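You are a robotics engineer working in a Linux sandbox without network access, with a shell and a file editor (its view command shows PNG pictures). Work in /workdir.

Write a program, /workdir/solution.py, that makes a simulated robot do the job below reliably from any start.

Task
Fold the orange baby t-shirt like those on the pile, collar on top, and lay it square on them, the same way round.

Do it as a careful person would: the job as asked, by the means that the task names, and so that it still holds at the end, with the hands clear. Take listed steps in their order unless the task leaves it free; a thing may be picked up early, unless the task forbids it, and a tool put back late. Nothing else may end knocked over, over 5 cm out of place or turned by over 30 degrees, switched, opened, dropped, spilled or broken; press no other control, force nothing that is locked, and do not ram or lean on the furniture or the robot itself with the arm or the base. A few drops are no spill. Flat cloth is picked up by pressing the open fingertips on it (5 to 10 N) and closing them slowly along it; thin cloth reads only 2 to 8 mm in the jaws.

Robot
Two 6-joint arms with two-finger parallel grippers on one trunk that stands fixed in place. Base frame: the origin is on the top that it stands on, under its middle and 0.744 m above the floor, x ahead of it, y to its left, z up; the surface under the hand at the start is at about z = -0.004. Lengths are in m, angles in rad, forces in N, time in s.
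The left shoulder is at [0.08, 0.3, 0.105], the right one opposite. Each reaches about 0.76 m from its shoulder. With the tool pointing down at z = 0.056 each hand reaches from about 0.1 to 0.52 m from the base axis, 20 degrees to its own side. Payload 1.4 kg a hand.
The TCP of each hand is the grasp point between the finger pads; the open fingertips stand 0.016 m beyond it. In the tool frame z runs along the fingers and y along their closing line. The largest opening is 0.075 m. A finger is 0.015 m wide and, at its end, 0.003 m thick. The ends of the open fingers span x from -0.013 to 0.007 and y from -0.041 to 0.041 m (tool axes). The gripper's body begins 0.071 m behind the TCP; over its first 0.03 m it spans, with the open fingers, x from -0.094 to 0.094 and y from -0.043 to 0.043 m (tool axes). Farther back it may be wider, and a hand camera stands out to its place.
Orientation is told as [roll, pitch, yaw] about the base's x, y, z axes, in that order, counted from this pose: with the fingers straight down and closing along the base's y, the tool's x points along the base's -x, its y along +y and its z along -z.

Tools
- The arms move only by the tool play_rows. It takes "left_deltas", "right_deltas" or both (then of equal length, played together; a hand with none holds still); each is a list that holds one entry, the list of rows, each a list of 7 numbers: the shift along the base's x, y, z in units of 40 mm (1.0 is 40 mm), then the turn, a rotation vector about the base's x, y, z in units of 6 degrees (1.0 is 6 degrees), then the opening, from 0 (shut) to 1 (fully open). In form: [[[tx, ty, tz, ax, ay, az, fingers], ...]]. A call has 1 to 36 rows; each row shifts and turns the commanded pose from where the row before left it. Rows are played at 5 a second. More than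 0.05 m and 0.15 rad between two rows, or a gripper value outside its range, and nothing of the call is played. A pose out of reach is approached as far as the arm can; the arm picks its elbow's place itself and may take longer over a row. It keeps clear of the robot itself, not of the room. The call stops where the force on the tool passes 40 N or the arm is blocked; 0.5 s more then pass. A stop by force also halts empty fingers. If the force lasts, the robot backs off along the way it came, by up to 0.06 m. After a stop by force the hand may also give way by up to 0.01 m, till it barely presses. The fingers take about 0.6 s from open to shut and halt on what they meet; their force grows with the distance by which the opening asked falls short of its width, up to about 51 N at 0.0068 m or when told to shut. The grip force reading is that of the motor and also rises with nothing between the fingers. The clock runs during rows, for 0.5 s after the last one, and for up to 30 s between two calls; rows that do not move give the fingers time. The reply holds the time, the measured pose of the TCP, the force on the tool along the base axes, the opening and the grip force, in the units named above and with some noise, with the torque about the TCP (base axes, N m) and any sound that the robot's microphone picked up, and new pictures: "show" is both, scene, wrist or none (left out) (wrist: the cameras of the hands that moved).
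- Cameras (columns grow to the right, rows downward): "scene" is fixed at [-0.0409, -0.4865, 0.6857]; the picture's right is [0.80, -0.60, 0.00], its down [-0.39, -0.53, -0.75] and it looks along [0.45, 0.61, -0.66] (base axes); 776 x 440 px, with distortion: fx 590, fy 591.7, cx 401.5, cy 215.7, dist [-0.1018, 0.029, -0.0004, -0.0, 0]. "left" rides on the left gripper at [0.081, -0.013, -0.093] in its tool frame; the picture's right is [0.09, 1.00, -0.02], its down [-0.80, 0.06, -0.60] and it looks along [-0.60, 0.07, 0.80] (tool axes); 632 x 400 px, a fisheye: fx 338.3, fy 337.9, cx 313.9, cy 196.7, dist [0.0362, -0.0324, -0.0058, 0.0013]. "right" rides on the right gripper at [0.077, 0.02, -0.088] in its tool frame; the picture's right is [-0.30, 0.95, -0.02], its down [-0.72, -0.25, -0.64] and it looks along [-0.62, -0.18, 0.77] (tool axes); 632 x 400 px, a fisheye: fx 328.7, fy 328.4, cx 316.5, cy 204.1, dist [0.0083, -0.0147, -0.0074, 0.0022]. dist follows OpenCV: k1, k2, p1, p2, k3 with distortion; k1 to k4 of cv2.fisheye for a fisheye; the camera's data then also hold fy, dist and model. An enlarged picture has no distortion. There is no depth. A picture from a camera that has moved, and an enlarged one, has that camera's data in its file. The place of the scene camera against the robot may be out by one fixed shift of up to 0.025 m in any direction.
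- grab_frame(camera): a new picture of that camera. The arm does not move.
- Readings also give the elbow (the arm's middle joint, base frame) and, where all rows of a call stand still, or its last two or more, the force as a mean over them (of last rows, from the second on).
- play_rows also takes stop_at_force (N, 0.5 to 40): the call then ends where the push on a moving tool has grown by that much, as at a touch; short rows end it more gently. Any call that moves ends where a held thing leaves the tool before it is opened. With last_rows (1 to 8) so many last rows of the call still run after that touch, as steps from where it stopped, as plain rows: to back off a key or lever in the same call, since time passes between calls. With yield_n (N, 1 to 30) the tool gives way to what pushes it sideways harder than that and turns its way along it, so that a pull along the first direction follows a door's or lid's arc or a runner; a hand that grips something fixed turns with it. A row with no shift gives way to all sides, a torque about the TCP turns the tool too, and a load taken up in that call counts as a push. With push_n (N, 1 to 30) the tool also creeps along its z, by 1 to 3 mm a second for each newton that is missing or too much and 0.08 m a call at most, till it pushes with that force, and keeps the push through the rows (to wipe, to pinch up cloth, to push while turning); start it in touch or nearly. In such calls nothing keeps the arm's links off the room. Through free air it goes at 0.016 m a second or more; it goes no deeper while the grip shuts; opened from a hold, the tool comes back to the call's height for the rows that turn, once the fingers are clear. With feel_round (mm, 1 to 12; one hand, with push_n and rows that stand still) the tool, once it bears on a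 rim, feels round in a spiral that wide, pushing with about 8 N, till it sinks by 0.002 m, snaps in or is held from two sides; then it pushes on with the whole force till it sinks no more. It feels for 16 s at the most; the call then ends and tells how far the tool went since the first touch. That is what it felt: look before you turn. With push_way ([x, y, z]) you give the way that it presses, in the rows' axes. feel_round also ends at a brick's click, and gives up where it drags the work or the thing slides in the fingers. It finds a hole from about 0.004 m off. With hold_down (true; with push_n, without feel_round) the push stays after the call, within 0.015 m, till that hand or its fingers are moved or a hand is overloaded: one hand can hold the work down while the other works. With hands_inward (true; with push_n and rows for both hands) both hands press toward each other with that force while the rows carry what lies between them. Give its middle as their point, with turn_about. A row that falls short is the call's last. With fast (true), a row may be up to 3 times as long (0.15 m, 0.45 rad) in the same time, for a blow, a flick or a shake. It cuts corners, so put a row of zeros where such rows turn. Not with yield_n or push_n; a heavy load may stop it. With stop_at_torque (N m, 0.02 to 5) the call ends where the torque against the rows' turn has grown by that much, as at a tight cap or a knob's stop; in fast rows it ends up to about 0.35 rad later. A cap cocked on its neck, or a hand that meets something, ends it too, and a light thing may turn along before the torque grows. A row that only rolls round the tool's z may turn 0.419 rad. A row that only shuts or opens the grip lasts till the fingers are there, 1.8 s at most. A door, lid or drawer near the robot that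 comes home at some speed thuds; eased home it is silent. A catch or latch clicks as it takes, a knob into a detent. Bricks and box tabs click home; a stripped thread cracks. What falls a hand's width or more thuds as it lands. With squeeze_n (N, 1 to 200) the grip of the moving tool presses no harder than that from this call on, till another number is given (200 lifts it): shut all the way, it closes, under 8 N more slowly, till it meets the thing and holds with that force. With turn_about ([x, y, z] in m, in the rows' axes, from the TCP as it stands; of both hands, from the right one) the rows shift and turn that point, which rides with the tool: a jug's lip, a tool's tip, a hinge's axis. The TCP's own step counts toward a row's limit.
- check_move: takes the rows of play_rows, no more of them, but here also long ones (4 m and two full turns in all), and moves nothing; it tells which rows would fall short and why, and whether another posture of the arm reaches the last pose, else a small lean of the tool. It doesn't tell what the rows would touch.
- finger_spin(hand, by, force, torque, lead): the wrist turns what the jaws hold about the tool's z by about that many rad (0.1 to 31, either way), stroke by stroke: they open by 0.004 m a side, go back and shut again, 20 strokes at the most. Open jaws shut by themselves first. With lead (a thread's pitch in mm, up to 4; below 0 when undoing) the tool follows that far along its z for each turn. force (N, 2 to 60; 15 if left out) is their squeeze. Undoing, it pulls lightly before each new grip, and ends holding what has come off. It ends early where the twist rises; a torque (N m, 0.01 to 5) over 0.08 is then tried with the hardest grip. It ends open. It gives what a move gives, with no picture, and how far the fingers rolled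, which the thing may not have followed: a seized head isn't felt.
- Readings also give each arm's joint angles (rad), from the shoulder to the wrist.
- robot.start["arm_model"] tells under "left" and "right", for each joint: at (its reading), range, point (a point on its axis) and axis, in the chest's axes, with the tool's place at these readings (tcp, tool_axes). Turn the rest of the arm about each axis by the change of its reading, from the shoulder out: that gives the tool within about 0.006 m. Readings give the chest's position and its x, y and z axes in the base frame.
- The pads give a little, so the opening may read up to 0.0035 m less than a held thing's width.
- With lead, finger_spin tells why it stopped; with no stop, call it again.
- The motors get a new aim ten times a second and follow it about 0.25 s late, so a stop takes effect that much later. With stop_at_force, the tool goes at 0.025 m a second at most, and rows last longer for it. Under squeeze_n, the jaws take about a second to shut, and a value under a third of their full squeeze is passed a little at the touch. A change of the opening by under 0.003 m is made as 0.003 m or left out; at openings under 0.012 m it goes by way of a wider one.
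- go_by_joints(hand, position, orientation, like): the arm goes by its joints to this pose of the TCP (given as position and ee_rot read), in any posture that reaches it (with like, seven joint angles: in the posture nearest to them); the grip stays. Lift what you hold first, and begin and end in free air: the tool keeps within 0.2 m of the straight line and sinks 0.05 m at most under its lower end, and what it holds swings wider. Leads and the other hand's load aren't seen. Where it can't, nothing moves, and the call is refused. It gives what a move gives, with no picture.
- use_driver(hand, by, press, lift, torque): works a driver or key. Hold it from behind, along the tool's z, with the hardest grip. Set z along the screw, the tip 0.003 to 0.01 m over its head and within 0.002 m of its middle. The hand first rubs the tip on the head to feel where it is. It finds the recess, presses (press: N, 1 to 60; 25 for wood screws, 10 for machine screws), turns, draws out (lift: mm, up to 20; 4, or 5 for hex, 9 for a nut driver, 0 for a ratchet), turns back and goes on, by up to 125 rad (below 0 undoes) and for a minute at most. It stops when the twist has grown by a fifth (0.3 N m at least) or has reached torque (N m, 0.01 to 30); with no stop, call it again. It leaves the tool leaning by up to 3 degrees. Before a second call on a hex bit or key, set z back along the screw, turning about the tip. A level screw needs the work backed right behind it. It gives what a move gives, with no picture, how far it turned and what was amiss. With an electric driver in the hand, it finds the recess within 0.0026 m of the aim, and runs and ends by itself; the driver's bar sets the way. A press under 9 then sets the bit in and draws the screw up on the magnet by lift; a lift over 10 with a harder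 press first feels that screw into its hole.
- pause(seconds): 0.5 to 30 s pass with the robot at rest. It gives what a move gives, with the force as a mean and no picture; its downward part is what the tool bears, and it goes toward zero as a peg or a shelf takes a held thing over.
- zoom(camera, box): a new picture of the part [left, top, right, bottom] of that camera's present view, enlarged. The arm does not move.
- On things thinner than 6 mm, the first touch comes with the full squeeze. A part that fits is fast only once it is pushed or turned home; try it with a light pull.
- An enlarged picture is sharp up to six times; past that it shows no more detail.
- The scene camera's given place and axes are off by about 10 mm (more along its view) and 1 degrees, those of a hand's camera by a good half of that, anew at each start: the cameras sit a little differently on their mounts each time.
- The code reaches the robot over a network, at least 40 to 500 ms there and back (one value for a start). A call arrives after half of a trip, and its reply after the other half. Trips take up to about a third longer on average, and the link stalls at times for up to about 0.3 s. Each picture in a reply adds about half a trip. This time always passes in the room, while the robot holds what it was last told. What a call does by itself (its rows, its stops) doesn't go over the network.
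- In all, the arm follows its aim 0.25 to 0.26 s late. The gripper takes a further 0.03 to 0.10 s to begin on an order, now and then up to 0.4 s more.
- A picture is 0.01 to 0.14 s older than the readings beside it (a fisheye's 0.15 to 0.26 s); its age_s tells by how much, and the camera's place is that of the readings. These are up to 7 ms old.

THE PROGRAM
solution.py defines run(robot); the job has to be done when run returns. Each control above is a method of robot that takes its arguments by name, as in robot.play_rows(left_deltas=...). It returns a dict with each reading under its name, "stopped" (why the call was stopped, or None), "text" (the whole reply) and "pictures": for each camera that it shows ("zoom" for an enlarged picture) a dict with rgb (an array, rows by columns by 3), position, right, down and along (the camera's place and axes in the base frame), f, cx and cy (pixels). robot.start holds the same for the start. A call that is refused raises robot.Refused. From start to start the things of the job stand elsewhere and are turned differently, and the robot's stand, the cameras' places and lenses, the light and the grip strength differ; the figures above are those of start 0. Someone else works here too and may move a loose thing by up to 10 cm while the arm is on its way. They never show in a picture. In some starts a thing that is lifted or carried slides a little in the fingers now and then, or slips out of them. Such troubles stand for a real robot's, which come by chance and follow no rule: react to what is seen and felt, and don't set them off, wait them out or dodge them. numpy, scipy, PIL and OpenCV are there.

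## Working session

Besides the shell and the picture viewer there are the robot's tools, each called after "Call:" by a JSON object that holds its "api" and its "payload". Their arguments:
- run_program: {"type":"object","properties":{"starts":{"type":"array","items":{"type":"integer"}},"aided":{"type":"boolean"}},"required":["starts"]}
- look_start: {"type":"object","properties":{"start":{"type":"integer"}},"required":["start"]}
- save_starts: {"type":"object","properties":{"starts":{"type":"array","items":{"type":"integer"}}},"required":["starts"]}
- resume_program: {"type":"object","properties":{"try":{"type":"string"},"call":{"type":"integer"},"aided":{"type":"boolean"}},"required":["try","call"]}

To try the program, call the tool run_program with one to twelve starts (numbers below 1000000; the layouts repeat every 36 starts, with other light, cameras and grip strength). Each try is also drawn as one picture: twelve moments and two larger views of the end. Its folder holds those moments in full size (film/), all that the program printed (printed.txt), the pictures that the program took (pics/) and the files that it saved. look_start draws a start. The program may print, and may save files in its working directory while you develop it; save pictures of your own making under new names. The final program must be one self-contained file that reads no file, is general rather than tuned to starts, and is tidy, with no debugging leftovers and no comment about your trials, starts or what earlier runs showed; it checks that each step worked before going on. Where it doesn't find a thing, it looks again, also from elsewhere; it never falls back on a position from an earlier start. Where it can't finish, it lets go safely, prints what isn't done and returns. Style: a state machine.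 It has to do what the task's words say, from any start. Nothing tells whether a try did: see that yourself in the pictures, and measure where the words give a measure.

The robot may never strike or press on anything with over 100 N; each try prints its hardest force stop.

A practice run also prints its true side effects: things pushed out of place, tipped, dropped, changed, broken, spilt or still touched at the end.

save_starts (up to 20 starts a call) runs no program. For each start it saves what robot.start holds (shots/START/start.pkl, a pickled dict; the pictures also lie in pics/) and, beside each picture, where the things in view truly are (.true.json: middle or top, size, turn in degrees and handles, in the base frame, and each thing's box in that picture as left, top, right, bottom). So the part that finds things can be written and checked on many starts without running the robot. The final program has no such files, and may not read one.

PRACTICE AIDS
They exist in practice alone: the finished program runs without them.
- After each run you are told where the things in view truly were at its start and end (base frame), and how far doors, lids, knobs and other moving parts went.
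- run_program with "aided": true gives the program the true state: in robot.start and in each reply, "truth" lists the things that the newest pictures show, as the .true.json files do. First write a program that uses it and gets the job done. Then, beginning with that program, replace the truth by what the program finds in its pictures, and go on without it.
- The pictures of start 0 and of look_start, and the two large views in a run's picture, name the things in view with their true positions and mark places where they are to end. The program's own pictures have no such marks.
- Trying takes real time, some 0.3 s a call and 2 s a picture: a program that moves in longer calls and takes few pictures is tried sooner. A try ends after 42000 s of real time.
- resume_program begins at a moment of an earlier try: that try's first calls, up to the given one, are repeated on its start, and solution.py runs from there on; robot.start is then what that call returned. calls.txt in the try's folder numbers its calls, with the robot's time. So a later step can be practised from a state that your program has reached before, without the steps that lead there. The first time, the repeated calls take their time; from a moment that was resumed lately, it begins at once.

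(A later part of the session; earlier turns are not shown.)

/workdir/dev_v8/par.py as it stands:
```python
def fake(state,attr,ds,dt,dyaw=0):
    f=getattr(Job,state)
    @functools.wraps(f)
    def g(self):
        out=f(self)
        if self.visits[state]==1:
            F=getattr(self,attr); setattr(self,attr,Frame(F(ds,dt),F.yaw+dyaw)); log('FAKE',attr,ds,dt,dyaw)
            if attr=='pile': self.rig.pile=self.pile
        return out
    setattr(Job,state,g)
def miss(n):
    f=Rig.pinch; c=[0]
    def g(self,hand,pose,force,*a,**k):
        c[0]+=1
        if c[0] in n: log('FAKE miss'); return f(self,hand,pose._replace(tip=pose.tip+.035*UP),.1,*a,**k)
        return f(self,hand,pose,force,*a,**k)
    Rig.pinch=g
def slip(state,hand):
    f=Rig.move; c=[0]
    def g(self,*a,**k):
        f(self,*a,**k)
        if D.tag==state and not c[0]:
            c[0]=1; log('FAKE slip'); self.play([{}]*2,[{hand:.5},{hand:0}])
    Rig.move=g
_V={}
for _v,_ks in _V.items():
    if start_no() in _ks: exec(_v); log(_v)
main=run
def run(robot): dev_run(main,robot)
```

```bash
cd /workdir && cp dev/par0.py dev/par.py && wc -l dev/core.py dev/vis.py dev/job.py && cat dev/final.sh dev/mk.sh
```

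```text
  463 dev/core.py
  271 dev/vis.py
  381 dev/job.py
 1115 total
cd /workdir; cat dev/core.py dev/vis.py dev/job.py | grep -v '#DEV' > solution.py; python3 -m py_compile solution.py
cd /workdir; cat dev/dbg.py dev/core.py dev/vis.py dev/job.py dev/par.py $* > solution.py; python3 -m py_compile solution.py
```

```bash
cd /workdir && cat dev/job.py
```

```text
# ---------------------------------------------------------------- the job

TRIES = 4                                        # how often a state may be entered
PILE_HEIGHT, SHIRT_HEIGHT = 0.055, 0.03          # usual heights of the pile and of the folded shirt
PILE_PLACES = ((0.33, 0.42), (0.25, 0.55), (0.5, 0.3))               # where to look for the pile
PILE_VIEWS = ((100, 0.0, 0.3), (100, 0.09, 0.26), (-100, 0.09, 0.26), (-70, 0.13, 0.24), (70, 0.13, 0.24))

# The side folds. Ways are (s, t, z) in the frame in which the strip is laid.
SIDE_GRIP = {"left": (0.026, -0.076), "right": (0.324, -0.063)}      # on the flat shirt's right fold line
STRIP_PLACE, STRIP_YAW = (0.16, 0.075), -22                          # where neither arm is in the other's way
SIDE_WAY = {
    "left": [(0.022, 0.0, 0.25), (0.022, -0.07, 0.315), (0.022, -0.07, 0.287), (0.022, 0.03, 0.195),
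             (0.022, 0.086, 0.157), (0.022, -0.001, 0.082), (0.022, -0.041, 0.04), (0.022, -0.076, 0.012)],
    "right": [(0.328, 0.0, 0.25), (0.328, -0.07, 0.315), (0.328, -0.09, 0.285), (0.32, -0.04, 0.195),
              (0.328, 0.073, 0.131), (0.328, 0.017, 0.068), (0.328, -0.028, 0.032), (0.328, -0.063, 0.012)]}
# Fingers that lean back hold a longer piece of the fold line, so the sleeve hangs higher and would land later.
SIDE_WAY_PER_DEGREE = np.outer([0, 1, 1, 1, 1, 0.5, 0.25, 0], [0, 0.0004, 0.00025])

# The half fold. Ways are (s, t toward the fingertips, z, lean) in the frame on top of the pile.
HALF_GRIP = (0.163, 0.043)                       # s and t of the fingertips on the strip
HALF_GRIP_PER_DEGREE = 0.00008                   # a hand that leans back in laying pays out the upper half
EDGE_TILT = -36                                  # lays the fingers' long edges along the fold
FOLD_LINE, _, FOLD_UP = tool(0, EDGE_TILT) * [[-1], [1], [1]]
SPOUT = 0.027                                    # how far held cloth stands out of the jaws before it hangs
HANGER = -HALF_GRIP[1] * FOLD_LINE - SPOUT * FOLD_UP                 # the point that it hangs from, in the tool frame
SQUARE_FOLD = (HANGER, FOLD_LINE, [2, 2, 2])
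LEVEL_FOLD = (HANGER, FOLD_LINE, [0.6, 0.6, 2])
# The hanging ends are lowered behind the pile and drawn over its edge; where there's no room they are set down on it.
DRAW_OVER = np.array([(-0.045, 0, 0.18, 0), (-0.045, 0, 0.143, 0), (-0.03, 0, 0.135, 0),
                      (0.025, 0, 0.128, 0), (0.087, 0, 0.096, 15)])
SET_DOWN = np.array([(0.04, 0.011, 0.18, -20), (-0.013, 0.011, 0.17, -25), (-0.023, 0.008, 0.135, -30),
                     (0.042, 0, 0.11, -25), (0.102, 0, 0.063, 0)])
# Where the fold is let go: s and z for each lean of the hand.
LAY_END = np.array([(0.129, 0.057, -72), (0.146, 0.051, -62), (0.145, 0.04, -40), (0.14, 0.022, 0),
                    (0.13, 0.03, 40), (0.116, 0.045, 80)])
LAY_TURN = -2                                    # makes up for the pinched shoulder, which stays a little wider
SWEEP = ((0.02, 0.008), (0.06, 0.014), (0.08, 0.07), (0.06, 0.13))   # s and z by which the open hand leaves
SET_DOWN_SKEW = -1.5                             # of the pinch: a hem that is set down strays toward the wrist
Way = namedtuple("Way", "side lean skew knots")

PATS = ((0.125, 0), (0.145, 0), (0.158, 1), (0.162, -1))             # s of the foremost finger, and toward which side


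def half_hold(side, frame, s, z, lean=0.0, care=SQUARE_FOLD):
    """The pose from which the half fold hangs at s and z, with the fingers pointing to a side and leaning forward."""
    rot = turn(np.radians(lean) * frame.v) @ tool(frame.yaw - 90 * side, EDGE_TILT)
    return Pose(frame(s, 0, z - SPOUT * np.cos(np.radians(lean))) - rot @ HANGER, rot, care)


def pat_pose(side, frame, twist, s, toward, z):
    """The pose in which the open fingers' long edges lie level and reach up to s; twisted, they go toward a side."""
    along, across, _ = abs(unit(twist))
    middle = Frame(frame(s - 0.0375 * along - 0.059 * across, 0.045 * across * toward), frame.yaw + twist)
    return half_hold(side, Frame(middle(0, 0.016 * side), middle.yaw), 0, z)


def fold_angles(side, frame, rot):
    """How far a held half fold slopes, is turned against the frame and leans forward, in degrees."""
    line, up = frame.local(frame.origin + [side * rot @ FOLD_LINE, rot @ FOLD_UP])
    return np.degrees([np.arcsin(line[2]), np.arctan2(-line[0], line[1]), np.arctan2(up[0], up[2])])


def left_goals(poses):
    return [{"left": pose} for pose in poses]


class Job:
    """The state machine. Each state does one step, checks it and returns the next state."""

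    def __init__(self, robot):
        self.rig = Rig(robot)
        self.shirt = self.strip = self.pile = self.way = None
        self.tilts = {}                          # of the side pinches; they are kept, so as not to twist the cloth
        self.visits = Counter()
        self.resume = self.survey                # where to go on from with empty hands
        self.undone = "the shirt is neither folded nor on the pile"
        D.job = self  #DEV

    def run(self):
        state = self.survey
        while state:
            self.visits[state.__name__] += 1
            D.tag = state.__name__  #DEV
            if self.visits[state.__name__] > TRIES:
                print(f"The step '{state.__name__}' does not work.")
                state = self.finish
            try:
                state = state()
            except (Trouble, self.rig.robot.Refused, ValueError) as trouble:
                print(f"Trouble in the step '{state.__name__}': {trouble}")
                log('?? ' + traceback.format_exc())  #DEV
                state = None if state == self.finish else self.recover
        print(f"Not done: {self.undone}." if self.undone else "The shirt is folded and lies on the pile.")

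    # ---- helpers

    def park(self, hand, aside=0.3):
        self.rig.travel({hand: Pose(np.array([0.33, aside * SIDE[hand], 0.15]), tool(0, 10))})

    def fold_frame(self, way):
        """The frame on the line at which the strip is folded in half."""
        return Frame(self.strip(HALF_GRIP[0] + min(way.lean, 0) * HALF_GRIP_PER_DEGREE, 0), self.strip.yaw + way.skew)

    def lift_poses(self, way):
        """Lift the half fold off the table and carry it to over the pile."""
        strip = self.fold_frame(way)
        under = Frame(self.pile(0.1, 0) * [1, 1, 0] + strip.origin * UP, self.pile.yaw)
        top = self.pile.origin[2] - strip.origin[2] + 0.185
        return [half_hold(way.side, strip.toward(under, f), 0, z, way.lean * f, LEVEL_FOLD)
                for f, z in zip(np.r_[0, 0, np.linspace(0, 1, 6)], [0.05, 0.11, 0.19] + 5 * [top])]

    def lay_poses(self, way, last_lean=25):
        """Lay the hanging shirt down from the collar to the fold."""
        last_s, last_z = (np.interp(way.lean + last_lean, LAY_END[:, 2], LAY_END[:, i]) for i in (0, 1))
        poses = []
        for s, t, z, lean in [*way.knots, (last_s, 0, last_z, last_lean)]:
            frame = Frame(self.pile(s, way.side * t), self.pile.yaw + LAY_TURN)
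            care = LEVEL_FOLD if z > 0.175 or s < -0.04 else SQUARE_FOLD         # square once it touches the pile
            poses.append(half_hold(way.side, frame, 0, z, way.lean + lean, care))
        return poses

    def fold_errors(self, way, poses):
        """The fold's angles against the pile, as the wrist can manage them along the poses."""
        arm = self.rig.arms["left"]
        return np.array([fold_angles(way.side, self.pile, arm.pose(posture["left"]).rot)
                         for posture in self.rig.postures(left_goals(poses), afresh=True)[1:]])

    def put_down(self):
        """Lays what the hands hold back where it was taken, and lifts them clear."""
        rig = self.rig
        holding = [h for h in HANDS if rig.holds(h)]
        if holding and self.resume == self.survey:
            rise = min(max(rig.tip(h)[2] for h in holding) - rig.table, 0.2)
            rig.move([{h: Pose(self.shirt(*SIDE_GRIP[h], 0.012) + f * rise * (self.shirt.v + UP), tool(self.shirt.yaw))
                       for h in holding} for f in (0.7, 0)], step=0.02)
        elif holding and self.resume == self.check_strip:
            tip = rig.tip("left")
            rig.move(left_goals([half_hold(self.way.side, self.strip, HALF_GRIP[0] + ahead, z) for ahead, z in (
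                (0, tip[2] - rig.table), (min(tip[2] - rig.table, 0.14), 0.02))]), step=0.02)
        low = [h for h in HANDS if h in holding or rig.tip(h)[2] < rig.table + 0.04]
        if low:
            rig.let_go(low, opening=0.6)

    # ---- states

    def survey(self):
        """Looks at the flat shirt from many sides, which also tells where the arms truly are."""
        rig, sights = self.rig, []
        star = np.array([0.26, 0.04, rig.table])
        for hand, other in (HANDS[::-1], HANDS):
            self.park(other)
            views = [(-25, 0.33), (25, 0.25), (-50, 0.28), (-110, 0.25)]
            for yaw, distance in views:
                bearing = (yaw - 7 * (self.visits["survey"] - 1)) * SIDE[hand]
                picture = rig.look(hand, rig.facing(hand, star, bearing, distance))
                sight = picture and sight_flat_shirt(picture, rig.table)
                if sight and sight["fit"] > 0.8:
                    sights.append(dict(sight, hand=hand, motors=rig.motors(hand)))
                    star = picture.starred(picture.orange, rig.table)[2].origin
                elif len(views) < 7:
                    log('no sight', hand, yaw, bool(picture), sight and sight['fit'])  #DEV
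                    views.append((yaw / 2 - 10, distance + 0.02))
                    middle = picture and picture.middle(picture.orange, star)
                    star = star if middle is None else middle - [0.04, 0, 0]
        enough = all(sum(sight["hand"] == h for sight in sights) > 1 for h in HANDS)
        found = enough and calibrate(rig.arms, sights, rig.table)
        rig.travel({"left": Pose(np.array([0.25, 0.18, 0.14]), tool(-10, 10)),
                    "right": Pose(np.array([0.44, -0.34, 0.1]), tool(0, 10))})
        if not found:
            return self.survey
        self.shirt, rig.table = found[0], found[0].origin[2]
        for hand in HANDS:
            rig.set_errors(hand, found[1][hand])
        if D.truth: log('shirt', diff(self.shirt, true_shirt()))  #DEV
        return self.pinch_side

    def pinch_side(self):
        """Pinches the right fold line at the shoulder and at the hem, each after a last look from just above."""
        rig, holding = self.rig, {}
        for hand, grip in SIDE_GRIP.items():
            if not rig.holds(hand):
                hover = Pose(self.shirt(*grip, 0.05), tool(self.shirt.yaw), LEVEL_JAWS)
                if not rig.travel(dict(holding, **{hand: hover}), {hand: 0.55}):
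                    raise Trouble("the shirt is out of reach")
                picture = rig.picture(hand)
                points = picture.outline(picture.orange, self.shirt, FLAT_BOX, 0.002)
                seen, fit = align(points[np.linalg.norm(points - self.shirt(*grip), axis=1) < 0.2], OUTLINE, self.shirt)
                log('again', hand[0], round(fit, 2), ints((self.shirt.local(seen(*grip))[:2] - grip) * 1e3), round(seen.yaw - self.shirt.yaw))  #DEV
                if fit < 0.45 or np.linalg.norm(seen(*grip) - self.shirt(*grip)) > 0.045:
                    raise Trouble("the shirt is no longer where it was")
                self.shirt = seen
                force = min(7 + self.visits["pinch_side"], 10)
                if rig.pinch(hand, Pose(seen(*grip), tool(seen.yaw), LEVEL_JAWS), force, other_goal=holding) < 0.0022:
                    rig.let_go([hand], opening=0.55)
                    return self.pinch_side
                self.tilts[hand] = -np.degrees(np.arcsin(rig.aim(hand).rot[2, 0]))
            holding[hand] = rig.aim(hand)
        return self.fold_sides

    def fold_sides(self):
        """Lifts the shirt, so that the right side hangs behind, and lays it down over its left side."""
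        rig = self.rig
        strip = Frame([*STRIP_PLACE, rig.table], STRIP_YAW)
        halfway = self.shirt.toward(strip, 0.5)
        goals = [{h: Pose(halfway(SIDE_WAY[h][0][0], -0.05, 0.11), tool(halfway.yaw, self.tilts[h])) for h in HANDS}]
        ways = [SIDE_WAY[h] + np.clip(self.tilts[h], -22, 0) * SIDE_WAY_PER_DEGREE for h in HANDS]
        goals += [{h: Pose(strip(*knot), tool(strip.yaw, self.tilts[h])) for h, knot in zip(HANDS, knots)}
                  for knots in zip(*ways)]
        rig.move(goals[:3], step=0.025, settle=2)
        if not all(map(rig.holds, HANDS)):
            raise Trouble("the shirt slipped out")
        rig.move(goals[3:], step=0.02)
        self.strip, self.resume = strip, self.find_pile
        self.undone = "the shirt's sides are folded, but it is not on the pile"
        rig.let_go(HANDS, -0.015 * strip.v)
        self.park("right")
        return self.find_pile

    def find_pile(self):
        """Looks at the pile from two sides; with the shirt in the hand, from beside it."""
        rig, carrying = self.rig, self.rig.holds("left")
        top = rig.table + PILE_HEIGHT
        for place in PILE_PLACES:
            middle, pictures = self.pile(0.089, 0) if carrying else np.array([*place, top]), []
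            for bearing, aside, height in PILE_VIEWS:
                if carrying:
                    beside = Frame(middle - 0.135 * self.way.side * self.pile.v, self.pile.yaw)
                    pose = half_hold(self.way.side, beside, np.sign(bearing) * aside, 0.19, 0, LEVEL_FOLD)
                else:
                    pose = rig.above("left", middle, bearing, aside, height)
                pictures.append(rig.look("left", pose))
                middle = pictures[-1].middle(pictures[-1].blue, middle) if pictures[-1] else middle
                if middle is None:
                    break
                pile = locate_folded(pictures[1:], "blue", top)
                if pile:
                    self.pile = rig.pile = pile
                    if D.truth: log('pile', diff(self.pile, true_pile()))  #DEV
                    return self.choose_way if carrying else self.check_strip
        return self.find_pile

    def check_strip(self):
        """Finds the strip's middle line, and checks that it is as long and as narrow as it should be."""
        rig = self.rig
        self.resume = self.check_strip
        middle = self.strip(STRIP_LENGTH / 2, 0)
        for bearing, distance in ((-90, 0.31), (-75, 0.34), (-105, 0.36)):
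            picture = rig.look("left", rig.facing("left", middle, self.strip.yaw + bearing, distance))
            strip = picture and measure_strip(picture, self.strip)
            if strip:
                self.strip = strip
                return self.choose_way
            seen = picture and picture.middle(picture.orange, middle)
            middle = middle if seen is None else seen
        return self.check_strip

    def choose_way(self):
        """Picks the hold and the lean with which the wrist keeps the fold most nearly level and square."""
        rig, carrying, ways = self.rig, self.rig.holds("left"), []
        s, t, _ = self.pile.local(rig.arms["left"].foot)
        roomy = np.hypot(max(-0.085 - s, 0), max(abs(t) - 0.08, 0)) > 0.045
        for side, lean in ((1, 0), (1, -60), (-1, 0), (-1, 30)):
            if carrying and side != self.way.side:
                continue
            way = Way(side, lean, 0 if roomy else side * SET_DOWN_SKEW, (DRAW_OVER if roomy else SET_DOWN).copy())
            slopes, turns, leans = self.fold_errors(way, self.lift_poses(way) + self.lay_poses(way))[-6:].T
            cost = (np.average(np.hypot(slopes, turns), weights=[1, 1, 2, 4, 6, 6]) - 0.5 * side
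                    + 0.08 * np.maximum(-leans[-2:], 0).mean() + 0.01 * abs(leans).mean())
            way.knots[:2, 0] -= roomy * 0.045 * abs(np.sin(np.radians(turns[0])))      # a turned fold needs more room
            for ahead in (0, 0.01, 0.02):
                ways.append((cost + 200 * ahead, way._replace(knots=way.knots + [ahead, 0, 0, 0])))
        for _, way in sorted(ways, key=lambda entry: entry[0]):
            log('way', way.side, way.lean, 'd' if roomy else 't', round(way.knots[-1, 0] * 1e3), round(_, 1), ints(self.fold_errors(way, self.lift_poses(way) + self.lay_poses(way))[-7:]))  #DEV
            poses = self.lift_poses(way)[-1 if carrying else 0:] + self.lay_poses(way)
            if rig.free(rig.plan(left_goals(poses), afresh=not carrying)):
                self.way = way
                return self.carry if carrying else self.pinch_half
        raise Trouble("the pile is out of reach")

    def pinch_half(self):
        """Pinches all layers across the middle of the strip, with the tips and the heels of the fingers."""
        rig, fold, side = self.rig, self.fold_frame(self.way), self.way.side
        picture = rig.look("left", half_hold(side, fold, 0, 0.06))
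        if not picture:
            raise Trouble("the shirt is out of reach")
        beyond = overhang(picture, picture.orange, self.strip, STRIP_BOX, 0.008)
        log('hover', beyond is not None and ints(beyond * 1e3))  #DEV
        strict = self.visits["pinch_half"] < TRIES - 1
        if beyond is None or strict and abs(beyond).max() > 0.022:
            return self.check_strip
        width = rig.pinch("left", half_hold(side, fold, 0, 0), 20, -0.04 * side * fold.v)
        if width < (0.005 if strict else 0.002):
            rig.let_go(["left"], opening=1.0)
            return self.check_strip
        return self.carry

    def carry(self):
        """Lifts the shirt, which folds it in half, takes it over the pile and sees whether that is still there."""
        rig, poses = self.rig, self.lift_poses(self.way)
        nearest = np.argmin([np.linalg.norm(pose.tip - rig.tip("left")) for pose in poses])
        rig.move(left_goals(poses[nearest:]), step=0.025, settle=2)
        if not rig.holds("left"):
            raise Trouble("the shirt slipped out")
        picture = rig.picture("left")
        beyond = overhang(picture, picture.blue, self.pile, FOLDED_BOX, -0.005)
        log('hang', beyond is not None and ints(beyond * 1e3), D.truth and true_local(Frame(rig.tip('left') - HALF_GRIP[1] * self.way.side * self.pile.v, self.pile.yaw)))  #DEV
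        in_place = beyond is not None and beyond.max() < 0.02
        return self.lay if in_place or self.visits["carry"] > 1 else self.find_pile

    def lay(self):
        rig, way = self.rig, self.way
        lean = self.fold_errors(way, [rig.aim("left")] + self.lay_poses(way))[-1, 2]
        rig.move(left_goals(self.lay_poses(way, lean - way.lean)), step=0.02)
        self.resume, self.undone = self.check_stack, "the shirt is on the pile, but was not seen to lie square on it"
        return self.release

    def release(self):
        """Opens with the lower finger at rest, and sweeps the fold forward as the hand leaves."""
        rig = self.rig
        tip, rot, _ = rig.aim("left")
        rise = 0.019 * rot[:, 1] * rot[2, 1] + 0.002 * UP
        path = rig.postures(left_goals([Pose(tip + f * rise, rot, SQUARE_FOLD) for f in (0.25, 0.5, 0.75, 1)]))
        rig.play(path[1:], [{"left": opening} for opening in (0.15, 0.275, 0.4, 0.5)])
        rig.shift(["left"], [s * self.pile.u + z * UP for s, z in SWEEP], SQUARE_FOLD, step=0.015)
        return self.smooth

    def smooth(self):
        """Pats the shirt flat from its middle to the fold, with the hand as square to it as the wrist allows."""
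        rig, side, arm = self.rig, self.way.side, self.rig.arms["left"]
        if D.truth: log('top0', true_top(), true_local(true_pile(), 2))  #DEV
        for twist in sorted(range(-30, 91, 10), key=abs):
            poses = [pat_pose(side, self.pile, twist, *pat, z) for pat in PATS for z in (0.055, 0.02)]
            postures = rig.postures(left_goals(poses), afresh=True)[1:]
            if max(np.linalg.norm(turn_vector(arm.pose(p["left"]).rot @ poses[0].rot.T)) for p in postures) > 0.1:
                continue
            log('twist', twist)  #DEV
            if rig.travel({"left": pat_pose(side, self.pile, twist, *PATS[0], 0.09)}, {"left": 1.0}):
                for over, on in zip(poses[::2], poses[1::2]):
                    rig.pat("left", over, on, 8, -0.059 * on.rot @ FOLD_LINE)
                rig.shift(["left"], [0.07 * UP], SQUARE_FOLD)
                break
        return self.check_stack

    def check_stack(self):
        """Sees from above whether the shirt's print is on top and its edges are over those of the pile."""
        rig, pile = self.rig, self.pile
        rig.pile = Frame(pile(0, 0, SHIRT_HEIGHT), pile.yaw)
        for bearing in (-100, 100):
            picture = rig.look("left", rig.above("left", rig.pile(0.089, 0), bearing * self.way.side, 0, 0.28))
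            if picture:
                edges = overhang(picture, picture.orange, pile, FOLDED_BOX, SHIRT_HEIGHT / 2)
                star = area_within(picture, picture.pale, rig.pile(STAR_AT, 0), 0.05)
                log('seen', edges is not None and ints(edges * 1e3), round(star / STAR_AREA, 2))  #DEV
                if D.truth: log('top1', true_top())  #DEV
                if D.truth: log('end', true_local(true_pile(), 2), 'blue', diff(true_pile(), D.pile0))  #DEV
                if star > 0.3 * STAR_AREA and edges is not None and abs(edges).max() < 0.025:
                    self.undone = None
                    break
        return self.finish

    def recover(self):
        """Goes on with what the hands still hold, or else puts it down and looks again."""
        if self.resume == self.survey and all(map(self.rig.holds, HANDS)):
            return self.fold_sides
        if self.resume == self.check_strip and self.rig.holds("left"):
            return self.carry
        if self.resume == self.check_stack and self.rig.holds("left"):
            return self.release
        self.put_down()
        return self.resume

    def finish(self):
        self.put_down()
        self.park("right")
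        self.park("left", aside=0.06)


def run(robot):
    Job(robot).run()
```

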